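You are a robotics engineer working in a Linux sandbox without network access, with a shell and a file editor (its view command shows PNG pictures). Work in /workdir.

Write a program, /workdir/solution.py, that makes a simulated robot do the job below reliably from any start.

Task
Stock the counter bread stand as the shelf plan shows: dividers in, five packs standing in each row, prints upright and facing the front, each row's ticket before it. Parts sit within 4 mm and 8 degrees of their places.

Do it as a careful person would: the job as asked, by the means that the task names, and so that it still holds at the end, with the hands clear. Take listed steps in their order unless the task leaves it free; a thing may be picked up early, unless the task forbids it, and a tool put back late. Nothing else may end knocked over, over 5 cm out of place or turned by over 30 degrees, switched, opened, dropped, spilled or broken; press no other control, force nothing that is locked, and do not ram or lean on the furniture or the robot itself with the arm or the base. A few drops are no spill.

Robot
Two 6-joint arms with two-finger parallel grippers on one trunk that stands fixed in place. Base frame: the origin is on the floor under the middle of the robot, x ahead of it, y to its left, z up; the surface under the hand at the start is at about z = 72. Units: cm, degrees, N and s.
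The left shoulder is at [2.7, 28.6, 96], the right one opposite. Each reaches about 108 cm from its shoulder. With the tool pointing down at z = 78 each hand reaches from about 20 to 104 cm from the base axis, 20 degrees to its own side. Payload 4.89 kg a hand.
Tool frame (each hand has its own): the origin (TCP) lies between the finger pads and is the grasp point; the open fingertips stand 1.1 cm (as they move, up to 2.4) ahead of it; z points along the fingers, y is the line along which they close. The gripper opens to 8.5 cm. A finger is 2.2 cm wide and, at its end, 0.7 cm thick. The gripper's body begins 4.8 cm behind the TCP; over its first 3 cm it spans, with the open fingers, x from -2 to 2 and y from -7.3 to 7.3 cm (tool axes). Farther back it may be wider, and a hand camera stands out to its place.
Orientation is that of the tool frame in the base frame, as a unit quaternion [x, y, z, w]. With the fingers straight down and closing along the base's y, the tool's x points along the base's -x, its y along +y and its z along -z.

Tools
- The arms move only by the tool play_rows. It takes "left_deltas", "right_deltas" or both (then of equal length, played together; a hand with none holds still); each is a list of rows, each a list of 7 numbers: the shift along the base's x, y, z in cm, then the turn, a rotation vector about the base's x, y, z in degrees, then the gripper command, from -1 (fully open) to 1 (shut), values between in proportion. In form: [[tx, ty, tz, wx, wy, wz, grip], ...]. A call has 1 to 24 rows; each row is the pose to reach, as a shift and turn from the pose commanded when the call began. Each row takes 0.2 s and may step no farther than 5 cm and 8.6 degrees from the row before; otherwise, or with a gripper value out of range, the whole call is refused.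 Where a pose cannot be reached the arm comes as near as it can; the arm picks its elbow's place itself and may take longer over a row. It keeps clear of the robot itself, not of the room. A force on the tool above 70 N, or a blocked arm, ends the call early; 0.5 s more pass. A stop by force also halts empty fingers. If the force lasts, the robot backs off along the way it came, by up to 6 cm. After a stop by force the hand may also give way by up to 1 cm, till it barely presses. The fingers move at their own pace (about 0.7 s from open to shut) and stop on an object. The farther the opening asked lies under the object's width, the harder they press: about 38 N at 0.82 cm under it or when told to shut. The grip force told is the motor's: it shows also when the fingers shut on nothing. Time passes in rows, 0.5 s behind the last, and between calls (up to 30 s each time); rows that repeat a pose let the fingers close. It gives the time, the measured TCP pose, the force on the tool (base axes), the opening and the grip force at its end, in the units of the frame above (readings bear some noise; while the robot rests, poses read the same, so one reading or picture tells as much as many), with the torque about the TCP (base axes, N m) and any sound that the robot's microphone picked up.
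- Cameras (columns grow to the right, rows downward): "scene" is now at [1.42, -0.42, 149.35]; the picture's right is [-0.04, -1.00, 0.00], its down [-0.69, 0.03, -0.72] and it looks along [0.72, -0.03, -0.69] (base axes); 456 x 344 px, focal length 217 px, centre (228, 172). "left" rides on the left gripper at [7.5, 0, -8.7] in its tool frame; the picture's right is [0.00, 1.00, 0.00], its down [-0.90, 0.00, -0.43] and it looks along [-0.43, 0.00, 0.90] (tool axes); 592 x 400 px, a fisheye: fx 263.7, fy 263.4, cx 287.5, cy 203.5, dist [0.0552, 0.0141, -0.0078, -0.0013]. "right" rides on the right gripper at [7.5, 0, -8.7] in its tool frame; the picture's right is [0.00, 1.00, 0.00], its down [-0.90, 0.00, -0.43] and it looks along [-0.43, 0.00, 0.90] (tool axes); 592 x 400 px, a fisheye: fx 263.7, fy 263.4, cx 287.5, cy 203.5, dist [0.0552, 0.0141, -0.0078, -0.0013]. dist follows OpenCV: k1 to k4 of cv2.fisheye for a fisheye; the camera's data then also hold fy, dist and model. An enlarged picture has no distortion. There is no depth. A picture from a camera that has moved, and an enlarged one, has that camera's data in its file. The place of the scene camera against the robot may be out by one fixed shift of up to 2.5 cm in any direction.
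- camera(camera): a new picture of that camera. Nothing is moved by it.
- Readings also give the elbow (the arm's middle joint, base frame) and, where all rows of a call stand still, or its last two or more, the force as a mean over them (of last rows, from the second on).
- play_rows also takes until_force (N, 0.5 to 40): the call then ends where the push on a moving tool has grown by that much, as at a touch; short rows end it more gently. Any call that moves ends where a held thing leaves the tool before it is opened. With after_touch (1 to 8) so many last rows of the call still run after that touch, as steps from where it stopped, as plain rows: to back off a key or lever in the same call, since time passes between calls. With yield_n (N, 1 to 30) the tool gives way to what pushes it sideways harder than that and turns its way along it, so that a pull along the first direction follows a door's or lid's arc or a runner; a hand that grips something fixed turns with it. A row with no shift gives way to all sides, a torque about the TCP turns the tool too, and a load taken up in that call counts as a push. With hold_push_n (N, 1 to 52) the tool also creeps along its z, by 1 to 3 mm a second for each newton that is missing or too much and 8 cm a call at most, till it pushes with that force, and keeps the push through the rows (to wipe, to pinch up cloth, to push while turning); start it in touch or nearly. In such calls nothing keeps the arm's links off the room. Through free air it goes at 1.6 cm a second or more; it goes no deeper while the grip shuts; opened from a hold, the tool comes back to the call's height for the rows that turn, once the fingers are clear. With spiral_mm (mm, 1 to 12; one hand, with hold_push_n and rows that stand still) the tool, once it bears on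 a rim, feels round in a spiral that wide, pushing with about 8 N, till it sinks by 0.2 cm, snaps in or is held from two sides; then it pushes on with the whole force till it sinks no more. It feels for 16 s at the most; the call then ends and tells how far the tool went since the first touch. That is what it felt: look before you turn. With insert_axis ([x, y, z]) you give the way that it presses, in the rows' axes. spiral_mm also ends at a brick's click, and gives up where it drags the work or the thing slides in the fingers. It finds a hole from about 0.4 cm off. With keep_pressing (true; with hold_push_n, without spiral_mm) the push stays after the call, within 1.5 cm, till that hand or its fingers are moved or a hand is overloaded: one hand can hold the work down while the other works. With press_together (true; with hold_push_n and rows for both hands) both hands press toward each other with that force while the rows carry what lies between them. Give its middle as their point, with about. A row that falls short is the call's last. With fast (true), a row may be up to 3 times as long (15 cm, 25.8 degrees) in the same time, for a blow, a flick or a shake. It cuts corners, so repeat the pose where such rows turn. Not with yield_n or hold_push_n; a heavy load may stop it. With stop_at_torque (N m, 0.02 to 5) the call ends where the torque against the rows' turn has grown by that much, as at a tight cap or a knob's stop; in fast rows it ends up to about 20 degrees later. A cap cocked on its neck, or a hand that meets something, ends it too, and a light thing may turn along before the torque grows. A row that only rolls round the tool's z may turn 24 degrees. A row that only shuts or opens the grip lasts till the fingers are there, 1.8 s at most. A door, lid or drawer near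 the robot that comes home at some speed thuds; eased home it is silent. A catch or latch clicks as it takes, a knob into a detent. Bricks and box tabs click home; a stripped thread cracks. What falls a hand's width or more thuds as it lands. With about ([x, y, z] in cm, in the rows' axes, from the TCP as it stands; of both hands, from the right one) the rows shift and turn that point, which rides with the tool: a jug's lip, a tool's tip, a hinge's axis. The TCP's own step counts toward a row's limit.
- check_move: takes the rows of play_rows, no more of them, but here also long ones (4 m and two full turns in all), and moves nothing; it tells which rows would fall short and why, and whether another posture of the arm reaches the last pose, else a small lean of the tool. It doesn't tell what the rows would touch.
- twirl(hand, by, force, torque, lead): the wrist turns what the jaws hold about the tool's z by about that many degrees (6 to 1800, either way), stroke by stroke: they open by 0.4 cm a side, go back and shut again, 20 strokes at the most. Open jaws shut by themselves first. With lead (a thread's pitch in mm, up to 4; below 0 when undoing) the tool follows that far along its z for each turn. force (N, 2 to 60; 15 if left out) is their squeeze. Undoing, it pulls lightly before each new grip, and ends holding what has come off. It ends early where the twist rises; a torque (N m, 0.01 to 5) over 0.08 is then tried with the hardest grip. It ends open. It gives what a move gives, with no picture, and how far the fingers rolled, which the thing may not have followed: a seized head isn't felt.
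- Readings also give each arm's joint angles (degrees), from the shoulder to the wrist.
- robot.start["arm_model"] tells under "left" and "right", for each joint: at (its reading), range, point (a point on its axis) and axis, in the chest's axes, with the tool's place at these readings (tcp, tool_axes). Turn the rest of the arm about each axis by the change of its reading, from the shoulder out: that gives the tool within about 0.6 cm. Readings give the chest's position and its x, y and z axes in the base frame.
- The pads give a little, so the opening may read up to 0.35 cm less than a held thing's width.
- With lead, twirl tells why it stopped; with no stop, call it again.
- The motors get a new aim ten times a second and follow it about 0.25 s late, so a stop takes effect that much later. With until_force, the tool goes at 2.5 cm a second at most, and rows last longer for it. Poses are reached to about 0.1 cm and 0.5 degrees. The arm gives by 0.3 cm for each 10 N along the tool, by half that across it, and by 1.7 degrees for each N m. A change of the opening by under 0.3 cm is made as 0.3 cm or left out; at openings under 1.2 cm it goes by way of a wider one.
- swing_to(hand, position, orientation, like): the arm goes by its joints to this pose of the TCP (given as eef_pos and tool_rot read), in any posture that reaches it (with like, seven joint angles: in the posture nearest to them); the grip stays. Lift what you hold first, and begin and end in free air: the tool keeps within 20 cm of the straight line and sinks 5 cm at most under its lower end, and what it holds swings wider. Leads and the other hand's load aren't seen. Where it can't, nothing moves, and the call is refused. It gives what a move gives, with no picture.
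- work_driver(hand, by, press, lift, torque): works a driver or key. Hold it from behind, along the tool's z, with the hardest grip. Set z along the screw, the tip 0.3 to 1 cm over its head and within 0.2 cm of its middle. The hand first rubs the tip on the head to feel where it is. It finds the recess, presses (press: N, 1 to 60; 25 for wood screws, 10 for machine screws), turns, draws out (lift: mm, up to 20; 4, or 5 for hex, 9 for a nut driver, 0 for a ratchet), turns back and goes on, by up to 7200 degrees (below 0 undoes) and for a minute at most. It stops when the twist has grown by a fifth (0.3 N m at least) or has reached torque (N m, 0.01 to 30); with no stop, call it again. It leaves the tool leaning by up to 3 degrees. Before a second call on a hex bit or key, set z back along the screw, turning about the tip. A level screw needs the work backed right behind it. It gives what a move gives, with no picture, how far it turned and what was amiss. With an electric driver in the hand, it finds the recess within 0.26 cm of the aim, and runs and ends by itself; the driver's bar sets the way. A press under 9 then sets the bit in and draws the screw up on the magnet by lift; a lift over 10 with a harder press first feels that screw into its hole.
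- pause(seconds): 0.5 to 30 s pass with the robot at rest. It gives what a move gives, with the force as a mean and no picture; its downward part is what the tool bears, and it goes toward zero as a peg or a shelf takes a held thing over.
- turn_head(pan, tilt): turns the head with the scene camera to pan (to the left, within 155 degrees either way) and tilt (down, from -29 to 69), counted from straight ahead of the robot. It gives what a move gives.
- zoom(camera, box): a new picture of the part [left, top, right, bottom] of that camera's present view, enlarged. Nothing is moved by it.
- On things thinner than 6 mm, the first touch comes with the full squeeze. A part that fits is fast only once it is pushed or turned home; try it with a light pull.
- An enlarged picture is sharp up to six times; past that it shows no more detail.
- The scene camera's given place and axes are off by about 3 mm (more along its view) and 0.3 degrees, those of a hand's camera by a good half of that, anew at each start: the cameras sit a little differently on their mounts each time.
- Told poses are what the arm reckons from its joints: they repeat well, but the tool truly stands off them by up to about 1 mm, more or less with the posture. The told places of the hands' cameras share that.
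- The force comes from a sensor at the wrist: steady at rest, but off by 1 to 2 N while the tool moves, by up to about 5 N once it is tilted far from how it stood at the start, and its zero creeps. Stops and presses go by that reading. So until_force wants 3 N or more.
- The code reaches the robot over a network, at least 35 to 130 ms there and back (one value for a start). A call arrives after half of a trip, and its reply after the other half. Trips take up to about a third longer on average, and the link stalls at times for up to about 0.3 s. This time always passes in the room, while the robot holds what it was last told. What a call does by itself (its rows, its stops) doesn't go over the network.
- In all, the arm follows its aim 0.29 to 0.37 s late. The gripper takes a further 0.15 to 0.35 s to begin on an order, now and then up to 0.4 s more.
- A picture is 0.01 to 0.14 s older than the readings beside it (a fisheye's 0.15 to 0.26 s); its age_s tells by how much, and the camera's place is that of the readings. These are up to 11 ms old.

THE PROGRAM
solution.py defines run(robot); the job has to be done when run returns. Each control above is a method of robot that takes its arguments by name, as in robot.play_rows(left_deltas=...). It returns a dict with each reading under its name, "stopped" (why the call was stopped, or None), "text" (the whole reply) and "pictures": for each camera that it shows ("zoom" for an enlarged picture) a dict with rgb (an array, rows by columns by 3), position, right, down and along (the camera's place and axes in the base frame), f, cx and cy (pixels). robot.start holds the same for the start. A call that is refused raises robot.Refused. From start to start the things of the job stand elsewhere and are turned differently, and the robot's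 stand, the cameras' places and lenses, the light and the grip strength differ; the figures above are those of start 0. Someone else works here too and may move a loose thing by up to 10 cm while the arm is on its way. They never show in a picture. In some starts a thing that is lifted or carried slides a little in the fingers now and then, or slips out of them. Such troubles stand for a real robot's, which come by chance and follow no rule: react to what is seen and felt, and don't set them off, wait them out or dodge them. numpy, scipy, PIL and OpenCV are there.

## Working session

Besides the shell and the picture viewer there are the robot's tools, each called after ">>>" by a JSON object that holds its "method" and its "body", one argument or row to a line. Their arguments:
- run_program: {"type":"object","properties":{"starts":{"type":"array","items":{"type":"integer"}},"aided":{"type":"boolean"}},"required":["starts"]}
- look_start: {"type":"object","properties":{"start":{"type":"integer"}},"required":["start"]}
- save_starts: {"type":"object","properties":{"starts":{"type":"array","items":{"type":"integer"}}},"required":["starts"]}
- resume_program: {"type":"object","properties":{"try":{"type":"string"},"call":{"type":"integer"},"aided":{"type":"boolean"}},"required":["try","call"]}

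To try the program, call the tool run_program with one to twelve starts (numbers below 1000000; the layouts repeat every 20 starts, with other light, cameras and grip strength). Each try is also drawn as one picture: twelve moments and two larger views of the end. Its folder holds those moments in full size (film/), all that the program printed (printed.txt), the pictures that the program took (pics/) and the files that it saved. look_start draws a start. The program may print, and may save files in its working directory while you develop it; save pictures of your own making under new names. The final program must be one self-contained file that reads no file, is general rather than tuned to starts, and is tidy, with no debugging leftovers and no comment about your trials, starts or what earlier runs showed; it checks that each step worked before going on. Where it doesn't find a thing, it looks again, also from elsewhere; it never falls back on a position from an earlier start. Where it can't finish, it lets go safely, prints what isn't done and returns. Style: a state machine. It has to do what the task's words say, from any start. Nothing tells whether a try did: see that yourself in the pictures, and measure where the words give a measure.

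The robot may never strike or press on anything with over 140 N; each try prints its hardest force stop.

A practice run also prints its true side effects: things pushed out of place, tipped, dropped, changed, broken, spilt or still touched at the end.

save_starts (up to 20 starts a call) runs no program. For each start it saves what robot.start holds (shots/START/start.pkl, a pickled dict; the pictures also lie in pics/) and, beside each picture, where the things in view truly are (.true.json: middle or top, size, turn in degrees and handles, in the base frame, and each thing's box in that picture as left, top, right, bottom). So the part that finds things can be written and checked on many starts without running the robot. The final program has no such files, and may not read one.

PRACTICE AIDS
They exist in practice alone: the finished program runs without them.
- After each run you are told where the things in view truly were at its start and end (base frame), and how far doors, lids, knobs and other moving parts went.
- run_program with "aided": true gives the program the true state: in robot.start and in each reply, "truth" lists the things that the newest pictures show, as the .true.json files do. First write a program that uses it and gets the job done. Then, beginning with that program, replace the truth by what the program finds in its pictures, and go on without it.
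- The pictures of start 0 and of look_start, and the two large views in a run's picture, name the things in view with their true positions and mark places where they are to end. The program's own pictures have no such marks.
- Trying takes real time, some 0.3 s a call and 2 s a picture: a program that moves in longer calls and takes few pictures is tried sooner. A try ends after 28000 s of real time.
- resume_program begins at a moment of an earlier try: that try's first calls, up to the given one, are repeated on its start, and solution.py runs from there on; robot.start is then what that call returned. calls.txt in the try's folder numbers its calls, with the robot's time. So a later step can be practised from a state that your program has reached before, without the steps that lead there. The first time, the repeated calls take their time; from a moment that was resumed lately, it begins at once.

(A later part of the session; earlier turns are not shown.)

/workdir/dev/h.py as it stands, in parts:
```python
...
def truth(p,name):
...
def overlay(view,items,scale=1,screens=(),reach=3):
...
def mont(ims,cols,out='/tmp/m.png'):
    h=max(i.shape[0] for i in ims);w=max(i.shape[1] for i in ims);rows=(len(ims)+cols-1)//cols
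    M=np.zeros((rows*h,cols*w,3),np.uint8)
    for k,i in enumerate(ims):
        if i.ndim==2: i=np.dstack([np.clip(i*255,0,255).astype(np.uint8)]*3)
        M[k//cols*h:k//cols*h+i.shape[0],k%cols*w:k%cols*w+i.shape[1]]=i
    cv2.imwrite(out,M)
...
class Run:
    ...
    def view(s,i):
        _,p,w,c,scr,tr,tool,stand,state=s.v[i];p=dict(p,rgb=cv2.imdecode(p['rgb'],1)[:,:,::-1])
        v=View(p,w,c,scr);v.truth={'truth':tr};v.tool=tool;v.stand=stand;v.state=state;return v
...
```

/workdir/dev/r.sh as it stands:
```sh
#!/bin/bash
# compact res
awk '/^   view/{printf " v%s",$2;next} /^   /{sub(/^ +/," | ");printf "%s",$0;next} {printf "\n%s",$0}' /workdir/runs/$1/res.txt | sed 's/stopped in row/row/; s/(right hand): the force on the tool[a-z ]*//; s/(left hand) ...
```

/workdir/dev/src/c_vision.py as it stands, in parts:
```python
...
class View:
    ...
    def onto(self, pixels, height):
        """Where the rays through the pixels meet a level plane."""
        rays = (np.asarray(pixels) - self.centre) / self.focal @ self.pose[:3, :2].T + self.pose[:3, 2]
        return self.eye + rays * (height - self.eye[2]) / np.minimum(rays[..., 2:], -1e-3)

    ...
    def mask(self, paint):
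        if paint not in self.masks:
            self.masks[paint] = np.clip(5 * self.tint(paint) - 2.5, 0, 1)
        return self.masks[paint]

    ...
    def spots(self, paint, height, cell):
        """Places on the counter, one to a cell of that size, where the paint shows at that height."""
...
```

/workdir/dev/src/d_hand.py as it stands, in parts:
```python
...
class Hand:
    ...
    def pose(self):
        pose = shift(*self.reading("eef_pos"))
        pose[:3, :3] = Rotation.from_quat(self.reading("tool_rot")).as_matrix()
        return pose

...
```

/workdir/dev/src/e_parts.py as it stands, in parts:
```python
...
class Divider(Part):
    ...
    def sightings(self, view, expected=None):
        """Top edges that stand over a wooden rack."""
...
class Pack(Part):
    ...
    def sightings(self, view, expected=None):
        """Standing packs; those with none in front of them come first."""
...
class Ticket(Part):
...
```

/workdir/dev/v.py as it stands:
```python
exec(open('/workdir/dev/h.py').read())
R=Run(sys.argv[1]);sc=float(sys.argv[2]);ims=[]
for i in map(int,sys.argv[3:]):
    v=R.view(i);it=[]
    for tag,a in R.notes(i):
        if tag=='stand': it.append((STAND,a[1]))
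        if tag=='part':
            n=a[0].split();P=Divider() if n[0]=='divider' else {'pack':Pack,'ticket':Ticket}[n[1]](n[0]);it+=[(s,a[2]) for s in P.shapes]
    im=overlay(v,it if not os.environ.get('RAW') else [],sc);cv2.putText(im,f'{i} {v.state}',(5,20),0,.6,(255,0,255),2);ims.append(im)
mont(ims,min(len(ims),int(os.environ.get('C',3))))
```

View /tmp/m.png

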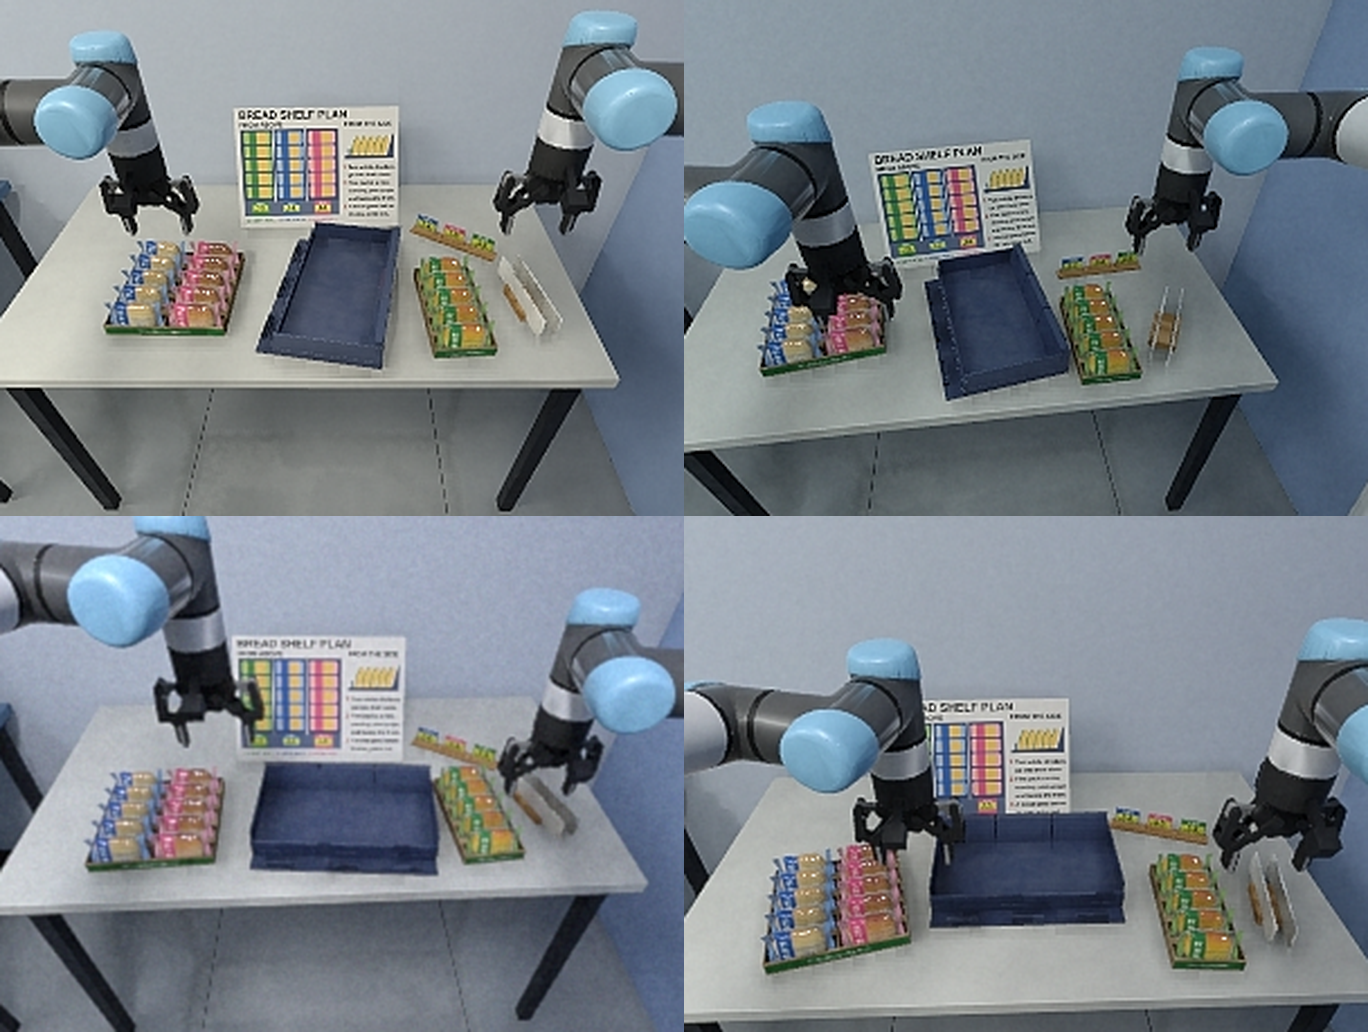

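```bash
cd /workdir/dev && python s.py 020 20 | cut -c1-330; python - <<'E'
exec(open('/workdir/dev/h.py').read())
R=Run('020_start13')
for i,e in enumerate(R.v):
    if e[1]['f']>600: print(i,e[8],e[1]['rgb'].shape)
ims=[]
for i in [i for i,e in enumerate(R.v) if e[1]['f']>600][:2]:
    v=R.view(i);T=Ticket('blue')
    print([p[:3,3] for p in T.sightings(v)],v.spots('yellow',75,10),[t[:3,3] for t in truth(v.truth,'ticket')])
    im=overlay(v,[]);m=np.dstack([(v.mask('yellow')*255).astype(np.uint8)]*3)
    ims+=[im[100:500,450:1250],m[100:500,450:1250]]
mont(ims,2)
E
```

```text
020_start0 find 10 appr 23 grasp 23 lean 15 18 | sag@0:1.15 sag@1:0.32 stop:carry@13 lost@13 back_out@18 back_out@18
020_start13 find 8 appr 19 grasp 18 lean 15 19 | sag@0:0.35 sag@1:0.36 give_up@18
020_start14 find 7 appr 20 grasp 20 lean 16 20 | sag@0:0.3 sag@1:0.36
020_start15 find 7 appr 20 grasp 20 lean 16 18 | sag@0:0.27 sag@1:0.31 slide@7:0.4/0.56
020_start17 find 7 appr 20 grasp 20 lean 15 17 | sag@0:0.34 sag@1:0.35 slide@16:0.2/0.39 back_out@19 back_out@19
020_start2 find 9 appr 20 grasp 20 lean 11 17 | sag@0:0.31 sag@1:0.29 slide@7:0.2/0.37 slide@8:0.1/0.32 stop:lean@8 slide@12:0.1/0.3 slide@13:0.1/0.36 stop:lean@13 slide@14:0.1/0.33 stop:lean@14 slide@15:0.2/0.35 stop:lean@15 slide@16:0.1/0.36
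020_start3 find 2 appr 3 grasp 3 lean 3 16 | sag@0:0.61 back_out@0 sag@1:0.44 back_out@2 back_out@2 back_out@2 back_out@2 back_out@2 back_out@2 back_out@2 back_out@2 give_up@2
020_start4 find 2 appr 3 grasp 3 lean 6 16 | sag@0:0.52 sag@1:0.65 back_out@2 back_out@2 back_out@2 back_out@2 back_out@2 back_out@2 back_out@2 back_out@2 give_up@2
020_start5 find 7 appr 20 grasp 20 lean 15 23 | sag@0:0.28 back_out@0 back_out@1
020_start6 find 8 appr 20 grasp 20 lean 15 19 | sag@0:0.36 sag@1:0.34 slide@9:0.5/0.45
020_start7 find 4 appr 7 grasp 7 lean -37 18 | sag@0:0.29 sag@1:0.3 stop:carry@6 lost@6 give_up@6
020_start9 find 7 appr 20 grasp 20 lean 17 21 | sag@0:0.31 sag@1:0.48
2 survey (367066,)
82 find (367306,)
85 find (368392,)
88 give_up (93114,)
[array([ 85.99, -28.77,  75.  ])] [array([ 83.86, -41.  ,  75.  ]), array([ 85.81, -28.76,  75.  ]), array([97.27, 11.16, 75.  ]), array([97.62,  1.17, 75.  ]), array([98.22, -6.35, 75.  ]), array([ 83.47, -45.68,  75.  ]), array([ 83.7 , -31.45,  75.  ]), array([ 70.38, -23.83,  75.  ]), array([ 60.37, -23.98,  75.  ]), array([ 53.25, -28.19,  75.  ]), array([109.58,  10.98,  75.  ]), array([ 85.24, -36.76,  75.  ]), array([ 60.66, -25.92,  75.  ])] [array([ 83.7, -45.2,  75. ]), array([ 85.8, -30.1,  75. ])]
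[array([ 85.8 , -29.83,  75.  ])] [array([60.35, 13.23, 75.  ]), array([ 85.69, -29.62,  75.  ]), array([ 84.29, -37.43,  75.  ]), array([60.19, 15.65, 75.  ]), array([ 84.54, -30.67,  75.  ]), array([66.83, 12.83, 75.  ]), array([ 85.3 , -35.89,  75.  ]), array([69.51, 16.46, 75.  ])] [array([60.4, 13.7, 75. ]), array([ 85.7, -30.1,  75. ])]
```

View /tmp/m.png

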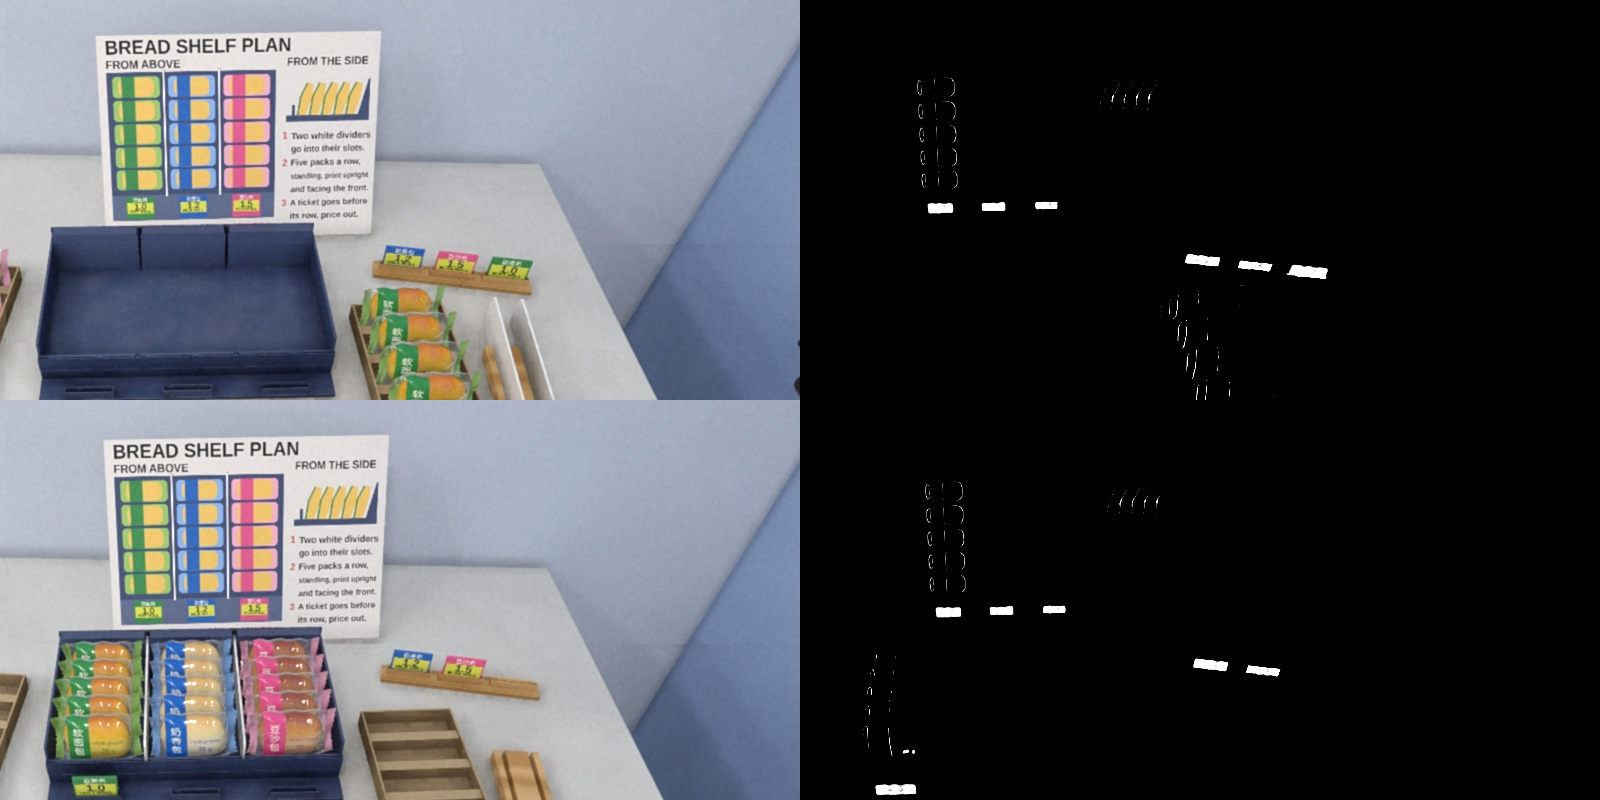

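```bash
cd /workdir/dev && ./r.sh 020_start13 | tail -28 | head -19 | cut -c1-260; python - <<'E'
exec(open('/workdir/dev/h.py').read())
R=Run('020_start13')
for i in range(75,88):
    v=R.view(i);print(i,v.state,v.tool[:3,3],v.onto(v.size/2,75))
v=R.view(82);print([ (b[0][:3,3]) for b in v.screens][:1])
for i in (2,82,85):
    v=R.view(i);print(v.pose[:3,3])
E
```

```text
release blue pack 16 call 358 t 784.4
verify blue pack 16 call 360 t 789.0 v72 | stand 0.78 [0.16 0.1 0.06 0.45] | part blue pack 0.71 at [-6.77 -0.03 5.69] roll,lean [-0.3 -2.6] yaw 1.8 err [ 0.2 -0.05 -0.01] dyaw -0.8 truetilt 91
lean blue pack 16 call 361 t 789.0
verify blue pack 16 call 365 t 799.5 v73 | stand 0.78 [0.15 0.11 0.08 0.45] | part blue pack 0.73 at [-5.82 0.07 5.7 ] roll,lean [-0. 17.7] yaw 2.3 err [0.14 0.02 0. ] dyaw 0.7 truetilt 73
choose green ticket 17 call 366 t 799.5
find green ticket 17 call 366 t 799.5 v74
approach green ticket 17 call 369 t 809.3 | leg right [ 0. 0. -90.] [-12.25 12.6 3. ] v75 | part green ticket 1.0 at [ 7.13 -47.47 3. ] roll,lean [-0.1 2.7] yaw -11.3 err [-0.2 0.14 0. ] dyaw 0.2 truetilt 0
grasp green ticket 17 call 371 t 814.7
carry green ticket 17 call 374 t 821.1
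align green ticket 17 call 376 t 827.3 v76 | stand 0.92 [-0.11 0.04 0. 0.43] | part green ticket 0.9 at [-11.95 -1.18 14.26] roll,lean [ 0.1 -0.2] yaw -0.1 err [-0.07 -0.05 -0.14] dyaw 0.3 truetilt 1
enter green ticket 17 call 377 t 827.3
insert green ticket 17 call 378 t 831.3 | in [ 0.05 0.04 -0.1 ] [ 0.2 -0.5 3.9] TRUE [-12.27 12.66 3. ] y0 t0 h[72.8, 77.2]
release green ticket 17 call 379 t 836.6
verify green ticket 17 call 381 t 842.6 v77 | stand 0.93 [-0.06 0.04 -0. 0.5 ] | part green ticket 0.52 at [-12.24 12.7 2.99] roll,lean [0.1 0.1] yaw -0.1 err [-0.06 0.07 -0.01] dyaw 0.4 truetilt 0
choose blue ticket 18 call 382 t 842.6
find blue ticket 18 call 382 t 842.6 v78 v79 v80
approach blue ticket 18 call 388 t 853.3 | leg right [ 0. 0. -90.] [-12.25 0. 3. ] v81
find blue ticket 18 call 390 t 858.8 v82 v83 v84
find blue ticket 18 call 403 t 877.9 v85 v86 v87
75 approach [ 83.51 -45.12  85.69] [ 83.52 -46.27  75.  ]
76 align [61.42 -0.02 89.11] [61.81 -2.62 75.  ]
77 verify [60.24 13.66 86.59] [60.45 12.11 75.  ]
78 find [ 87.65 -29.82  90.59] [ 91.04 -29.62  75.  ]
79 find [ 85.63 -40.67  90.58] [ 88.86 -40.45  75.  ]
80 find [ 54.88 -28.39  90.64] [ 58.28 -28.21  75.  ]
81 approach [ 85.38 -30.03  85.68] [ 85.64 -31.16  75.  ]
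82 find [ 37.97 -52.08 104.  ] [89.27 -3.72 75.  ]
83 find [ 87.49 -29.85  90.57] [ 90.83 -29.56  75.  ]
84 find [61.15 14.16 90.64] [64.45 14.43 75.  ]
85 find [ 38.01  52.03 103.96] [89.27 -3.72 75.  ]
86 find [ 87.41 -29.87  90.62] [ 90.8  -29.65  75.  ]
87 find [61.15 14.05 90.59] [64.39 14.27 75.  ]
[array([93.41, -5.82, 72.16])]
[  1.05   0.28 148.77]
[  0.93  -1.08 148.73]
[  0.93  -1.08 148.73]
```

```bash
cd /workdir/dev && RAW=1 python v.py 020_start13 0.8 74 78 79 81 83 80
```

```text
(no output)
```

View /tmp/m.png

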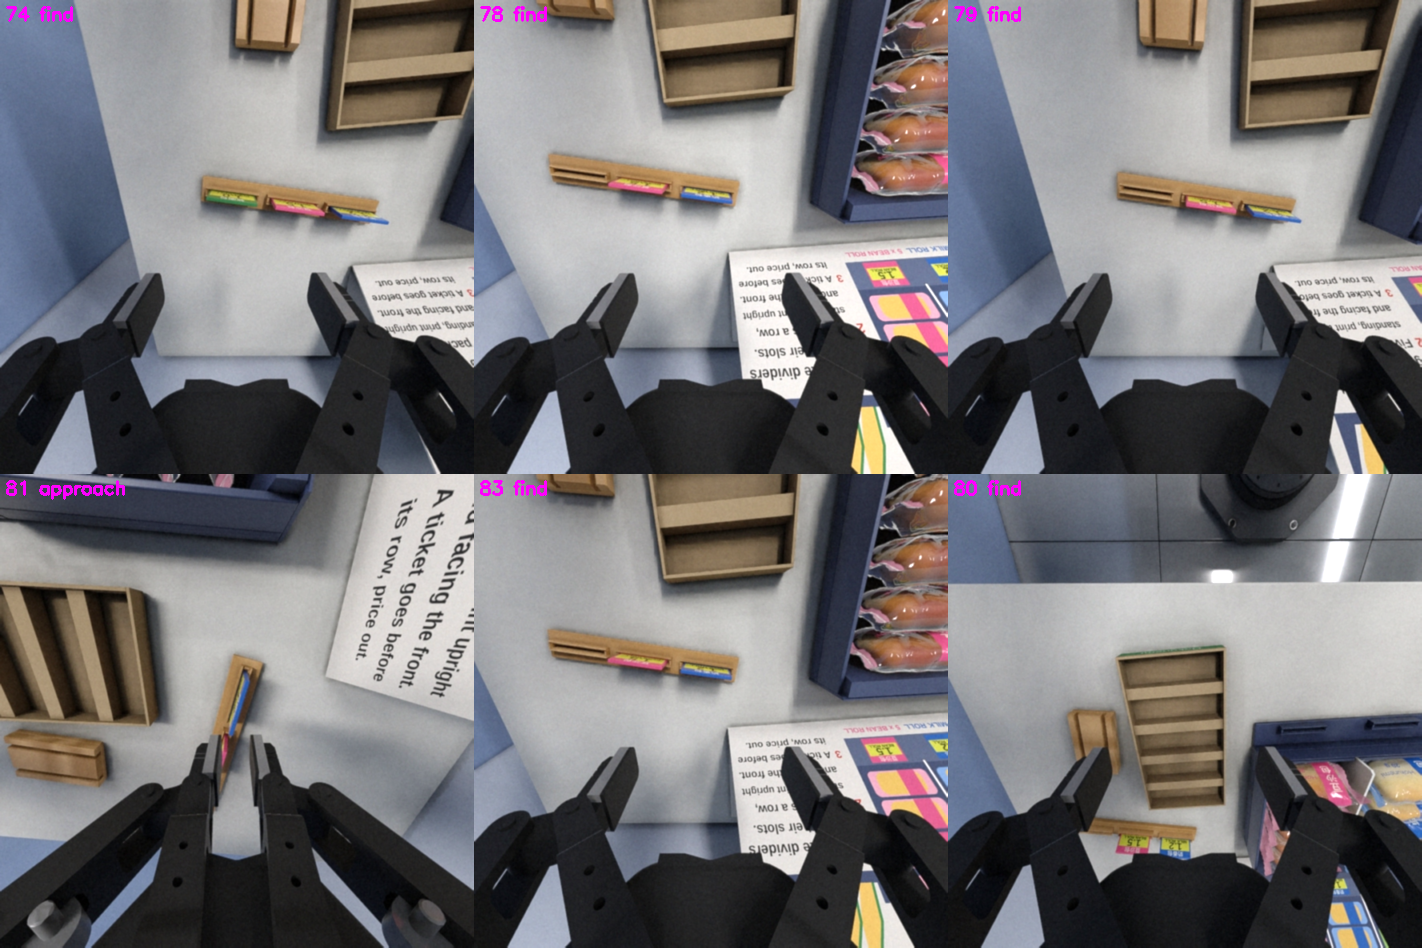

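```bash
cd /workdir/dev && cat > q.py <<'E'
# end errors per start (aided runs)
import re,sys,glob
import numpy as np
for d in sorted(glob.glob(f'/workdir/runs/{sys.argv[1]}_start*')):
    o=[]
    for l in open(d+'/res.txt'):
        if l.startswith('END') and 'pack' in l:
            y0={'soft':12.6,'milk':0,'bean':-12.6}[l.split()[1]]
            P=sorted([tuple(map(float,m)) for m in re.findall(r'\((\S+) (\S+) (\S+) y(\S+) t(\S+)\)',l)],reverse=True)
            P=[p for p in P if abs(p[0])<11 and abs(p[1]-y0)<3]
            o.append(' '.join('%+.0f/%+.0f/%+.0f/%d'%(10*(p[0]-8.68+3.63*k),10*(p[1]-y0),p[3],90-p[4]) for k,p in enumerate(P)))
    print(d[23:].ljust(3),' | '.join(o))
E
python q.py 020; cat p.py | head -20; python p.py '020_start2'; python p.py '020_start5' | head -12
```

```text
0   +0/+1/+0/18 +0/+1/+0/18 +1/+0/+0/16 +1/+1/+0/16 +1/+0/+0/17 | +0/+1/+0/18 +0/+0/+0/17 +1/+0/+0/15 +1/+0/+1/16 +1/+0/+1/16 | +0/-1/+0/18
13  -1/+1/+0/16 -0/+1/+0/17 -0/+1/+0/18 +0/+0/+0/18 -1/-1/+1/19 | -1/+1/+0/16 -0/+1/+0/15 +1/+0/+1/16 +0/+2/+2/18 +0/+1/+1/17 | +1/+2/+0/18
14  +0/+1/+0/18 +0/+0/+0/18 +1/+0/+0/17 +1/+0/+0/17 +1/+0/+0/18 | +0/+1/+0/18 +0/+0/+0/16 +1/+1/+0/17 +1/+1/+1/17 +1/+1/+1/17 | -1/+0/+0/20
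15  +0/+1/+0/17 +0/+0/+0/16 +1/-1/+0/16 +1/+0/+0/16 +1/-1/+0/18 | +0/+1/+1/17 +0/+2/+1/17 +1/+1/+2/16 +1/+1/+1/16 +1/+0/+2/17 | +0/-2/+0/17
17  -1/+2/+1/17 -0/+0/+1/17 -0/+1/+1/17 +0/+1/+1/17 +0/-1/+1/16 | +0/+2/+1/17 -0/+1/+2/15 +1/+1/+2/16 +1/+1/+2/16 +1/+1/+2/17 | +1/+2/+1/17
2   +1/+0/+0/17 +2/-1/+0/17 +1/+0/+0/17 +1/-1/+1/17 +1/-1/+1/17 | +0/-0/+0/17 +0/-1/+0/11 +2/-1/+0/12 +2/-1/+0/13 +2/-1/+0/17 | +0/-3/+0/15
3    |  | 
4    |  | 
5   +0/-1/+0/18 -0/-1/+0/20 -0/+0/+1/18 +0/+0/+1/17 +0/+1/+1/17 | -1/+1/+1/23 -0/+0/+1/15 -0/+1/+1/16 +0/+1/+1/17 +0/+0/+1/18 | -1/-1/+0/18
6   +1/+2/+0/17 +0/+1/+1/15 +1/+0/+1/16 +2/+1/+1/16 +2/+1/+1/18 | +0/-1/+1/15 +0/+0/+1/15 +1/+0/+1/15 +2/+1/+1/16 +2/+1/+1/17 | +0/+1/+0/19
7   +0/+1/+0/16 +0/+0/+0/16 +1/-1/+1/15 +1/+0/+1/18 |  | 
9   +1/-1/+0/17 +2/-2/+0/17 +2/-1/+0/17 +3/+0/+0/17 +2/+0/+0/18 | +0/-0/+0/19 -0/-1/+0/17 +1/-0/+0/18 +1/-1/+0/17 +0/+1/+2/19 | -1/-1/+0/21
# per-pack table: align err | standing | leaned
import re,sys,glob
import numpy as np
for d in sorted(glob.glob(f'/workdir/runs/{sys.argv[1]}')):
    print('==',d[14:],end='');st=None
    for l in open(d+'/res.txt'):
        if l[0]!=' ':
            w=l.split();st=w[0]
            if st=='align' and w[2]=='pack': print('\n',w[1][0]+w[3],end=' ')
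        m=re.match(r' +part \w+ pack (\S+) at \[(.*?)\] roll,lean \[(.*?)\] yaw (\S+) (?:err \[(.*?)\] dyaw (\S+) truetilt (\S+))?',l)
        if m and st in('align','verify'):
            at=np.array(m[2].split(),float);rl=np.array(m[3].split(),float);e=' '.join('%5.2f'%float(x) for x in m[5].split()[:3 if st=='align' else 1]) if m[5] else ' '*(17 if st=='align' else 5)
            t='%3d'%(90-int(m[7])) if m[5] else '   '
            print('|',m[1].ljust(4),*(['X%5.2f Y%6.2f'%tuple(at[:2])] if st=='verify' else []),'e',e,'L%5.1f/%s'%(rl[1],t),end=' ')
    print()
== 020_start2
 g2 | 0.51 e  0.05 -0.02 -0.13 L  7.4/  7 | 0.79 X 7.82 Y 12.72 e  0.30 L -2.9/ -1 | 0.81 X 8.71 Y 12.77 e  0.15 L 17.7/ 17 
 g3 | 0.64 e  0.03  0.07 -0.07 L  2.9/  3 | 0.76 X 4.17 Y 12.69 e  0.16 L -2.9/ -1 | 0.8  X 5.09 Y 12.73 e -0.03 L 17.8/ 17 
 g4 | 0.67 e -0.03 -0.05 -0.10 L  4.8/  5 | 0.76 X 0.48 Y 12.69 e  0.09 L -1.9/ -1 | 0.82 X 1.46 Y 12.73 e -0.04 L 17.1/ 17 
 g5 | 0.66 e -0.00  0.04 -0.04 L  4.2/  4 | 0.75 X-3.08 Y 12.64 e  0.11 L -2.1/ -1 | 0.76 X-2.14 Y 12.70 e -0.04 L 17.3/ 17 
 g6 | 0.69 e -0.00  0.02 -0.09 L  5.4/  5 | 0.74 X-6.69 Y 12.70 e  0.02 L -1.7/ -1 | 0.77 X-5.74 Y 12.69 e -0.03 L 16.6/ 16 
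 p7 | 0.37 e  0.10  0.19 -0.04 L  6.6/  6 | 0.69 X 7.91 Y-12.75 e  0.21 L -0.3/ -1 | 0.83 X 8.81 Y-12.73 e  0.13 L 16.7/ 16 
 p8 | 0.32 e                   L 10.0/    | 0.77 X 4.61 Y-12.61 e       L -0.9/    | 0.78 X 5.27 Y-12.59 e       L 19.3/    
 p9 | 0.45 e                   L  8.3/    | 0.82 X 0.77 Y-12.66 e       L -1.0/    | 0.77 X 1.63 Y-12.58 e       L 18.4/    
 p10 | 0.51 e                   L  6.7/    | 0.85 X-2.94 Y-12.66 e       L -0.7/    | 0.76 X-2.01 Y-12.54 e       L 17.5/    
 p11 | 0.48 e                   L  5.9/    | 0.84 X-6.45 Y-12.78 e       L -0.8/    | 0.71 X-5.61 Y-12.68 e       L 18.4/    
 b12 | 0.3  e -0.09  0.05 -0.05 L 11.6/  7 | 0.67 X 7.62 Y -0.00 e  0.23 L -1.3/ -1 | 0.72 X 8.57 Y  0.05 e  0.15 L 21.8/ 21 
 b13 | 0.36 e -0.02  0.04  0.04 L 12.1/ 10 | 0.76 X 4.43 Y -0.01 e  0.27 L -2.3/ -1 | 0.76 X 5.10 Y -0.02 e  0.13 L 17.7/ 17 
 b14 | 0.33 e  0.00  0.11  0.04 L 11.5/  9 | 0.75 X 0.95 Y -0.08 e  0.21 L -2.2/ -1 | 0.73 X 1.46 Y -0.07 e  0.18 L 19.5/ 18 
 b15 | 0.35 e -0.01  0.02  0.00 L  7.8/  5 | 0.79 X-2.67 Y -0.04 e  0.20 L -2.1/ -1 | 0.69 X-2.11 Y -0.01 e  0.11 L 19.8/ 19 
 b16 | 0.36 e  0.04  0.11  0.02 L  8.8/  7 | 0.72 X-6.44 Y -0.14 e  0.28 L -1.6/ -1 | 0.72 X-5.63 Y -0.08 e  0.17 L 18.6/ 17 
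== 020_start5
 g2 | 0.65 e -0.01 -0.18 -0.07 L  3.9/  4 | 0.78 X 7.63 Y 12.55 e  0.01 L -1.5/ -1 | 0.8  X 8.66 Y 12.61 e -0.17 L 18.7/ 19 
 g3 | 0.67 e -0.04 -0.17 -0.14 L  2.0/  3 | 0.75 X 3.92 Y 12.48 e  0.01 L -1.6/ -1 | 0.76 X 5.02 Y 12.52 e -0.06 L 20.1/ 20 
 g4 | 0.62 e -0.00 -0.21 -0.08 L  3.9/  6 | 0.77 X 0.43 Y 12.50 e  0.05 L -2.3/ -1 | 0.8  X 1.42 Y 12.50 e -0.09 L 18.0/ 18 
 g5 | 0.68 e -0.05 -0.16 -0.15 L  9.7/ 10 | 0.79 X-3.13 Y 12.57 e -0.03 L -1.9/ -1 | 0.77 X-2.17 Y 12.61 e -0.08 L 16.6/ 16 
 g6 | 0.69 e -0.08 -0.16 -0.08 L 10.9/ 12 | 0.8  X-6.76 Y 12.60 e -0.05 L -2.2/ -1 | 0.7  X-5.79 Y 12.59 e -0.09 L 17.4/ 17 
 p7 | 0.58 e  0.04 -0.17  0.01 L -0.4/  1 | 0.8  X 7.56 Y-12.64 e -0.05 L  0.0/ -1 | 0.79 X 8.57 Y-12.54 e -0.12 L 19.0/ 19 
 p8 | 0.55 e                   L  1.2/    | 0.79 X 3.92 Y-12.69 e       L -0.6/    | 0.85 X 4.98 Y-12.64 e       L 19.3/    
 p9 | 0.55 e                   L -2.2/    | 0.76 X 0.38 Y-12.68 e       L -0.6/    | 0.82 X 1.39 Y-12.62 e       L 18.1/    
 p10 | 0.55 e                   L  5.0/    | 0.76 X-3.17 Y-12.68 e       L -0.7/    | 0.74 X-2.19 Y-12.67 e       L 18.3/    
 p11 | 0.46 e                   L  5.8/    | 0.78 X-6.73 Y-12.65 e       L -0.7/    | 0.73 X-5.87 Y-12.61 e       L 16.7/    
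 b12 | 0.49 e  0.07 -0.25 -0.13 L  2.9/  6 | 0.72 X 7.46 Y  0.08 e -0.04 L -1.5/ -1 | 0.72 X 8.61 Y  0.17 e -0.18 L 22.5/ 23 
```

View /workdir/start0/pics/000_left.png

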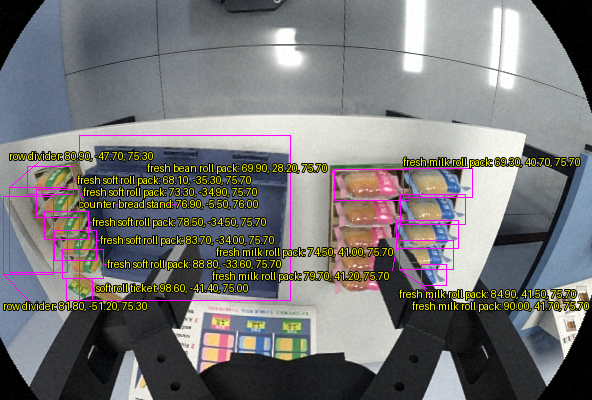

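```bash
cd /workdir/dev && cat > t22.py <<'E'
import re,sys,glob
import numpy as np
np.set_printoptions(suppress=True,precision=2,linewidth=200)
rows=[]
for d in sorted(glob.glob(f'/workdir/runs/{sys.argv[1]}_start*')):
    cur={}
    for l in open(d+'/res.txt'):
        if l[0]!=' ':
            w=l.split();st=w[0]
            if st=='align' and w[2]=='pack': cur={'k':int(w[3]),'v':[],'s':int(d[23:])}
            continue
        if not cur: continue
        m=re.match(r' +in \[(.*?)\] \[(.*?)\] TRUE \[(.*?)\] y(\S+) t(\S+)',l)
        if m and w[2]=='pack': cur['in']=np.array(m[1].split(),float);cur['F']=np.array(m[2].split(),float);cur['T']=np.array(m[3].split(),float);cur['t']=90-int(m[5])
        m=re.match(r' +stand (\S+) \[(.*?)\]',l)
        if m and st=='align': cur['se']=float(m[2].split()[0])
        m=re.match(r' +part \w+ pack (\S+) at \[(.*?)\] roll,lean \[(.*?)\] yaw (\S+) (?:err \[(.*?)\] dyaw (\S+) truetilt (\S+))',l)
        if m and st=='align': cur['le']=float(m[3].split()[1])-(90-int(m[7]));cur['l']=90-int(m[7])
        if m and st=='verify':
            cur['v'].append((float(m[2].split()[0]),float(m[5].split()[0]),90-int(m[7]),float(m[3].split()[1])))
            if len(cur['v'])==2 and 'T' in cur and 'le' in cur:
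                p=(cur['k']-2)%5;n=7.8-3.63*p
                rows.append([cur['s'],cur['k'],p,cur['se'],cur['l'],cur['le'],cur['F'][0],cur['F'][2],cur['T'][0]-n,cur['t'],cur['v'][0][0]-n,cur['v'][1][2],cur['v'][1][3]])
A=np.array(rows);print('s k p standerr inhandlean leanerr Fx Fz Xin leanin Xstanding finallean measured')
for p in range(5): print(p,A[A[:,2]==p].mean(0)[3:],A[A[:,2]==p].std(0)[3:])
print(np.corrcoef(A[:,3:].T)[-2])
print(A[(A[:,11]>19)|(A[:,10]>.25)])
E
python t22.py 020
```

```text
s k p standerr inhandlean leanerr Fx Fz Xin leanin Xstanding finallean measured
0 [-0.01  4.64 -0.03 -0.11  2.05 -0.47 -6.61 -0.09 18.11 18.31] [0.11 1.87 1.14 0.65 1.58 0.08 1.54 0.1  1.8  1.89]
1 [ 0.05  4.68 -0.15  0.18  1.93 -0.42 -6.84 -0.04 16.37 16.91] [0.08 2.56 0.68 0.6  1.43 0.07 0.99 0.09 1.35 1.45]
2 [ 0.06  4.89 -0.29  0.04  2.41 -0.37 -6.95 -0.01 16.42 16.81] [0.09 2.05 0.87 0.58 1.12 0.09 0.94 0.11 1.04 1.27]
3 [ 0.05  6.47 -0.17  0.13  2.24 -0.37 -6.95  0.01 16.74 17.16] [0.08 2.23 0.89 0.82 1.13 0.08 0.89 0.11 1.12 1.09]
4 [ 0.08  7.39 -0.52  0.21  1.76 -0.35 -6.56 -0.02 17.17 17.86] [0.09 3.68 0.87 0.68 1.26 0.09 0.9  0.09 0.9  1.06]
[-0.36  0.12 -0.06 -0.16 -0.07 -0.44  0.34 -0.42  1.    0.95]
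[[  0.    12.     0.     0.25   6.    -0.3   -1.4    0.8   -0.27  -7.     0.04  20.    20.1 ]
 [ 14.     7.     0.    -0.24   4.     0.6    0.1    3.    -0.64  -7.    -0.26  20.    20.7 ]
 [  2.    12.     0.     0.1    7.     4.6   -1.4    3.2   -0.39   0.    -0.18  21.    21.8 ]
 [  2.    13.     1.     0.18  10.     2.1   -0.6    3.3   -0.26 -10.     0.26  17.    17.7 ]
 [  2.    14.     2.     0.23   9.     2.5   -0.5    2.8   -0.13 -10.     0.41  18.    19.5 ]
 [  2.    15.     3.     0.2    5.     2.8   -0.5    3.1   -0.21 -10.     0.42  19.    19.8 ]
 [  2.    16.     4.     0.25   7.     1.8   -0.2    0.4   -0.18  -9.     0.28  17.    18.6 ]
 [  5.     3.     1.    -0.13   3.    -1.    -0.7    4.    -0.6   -5.    -0.25  20.    20.1 ]
 [  5.    12.     0.    -0.22   6.    -3.1   -1.    -0.1   -0.7   -4.    -0.34  23.    22.5 ]
 [  9.     7.     0.    -0.1    3.    -0.6    0.3   -0.5   -0.54  -6.    -0.24  21.    21.5 ]]
```

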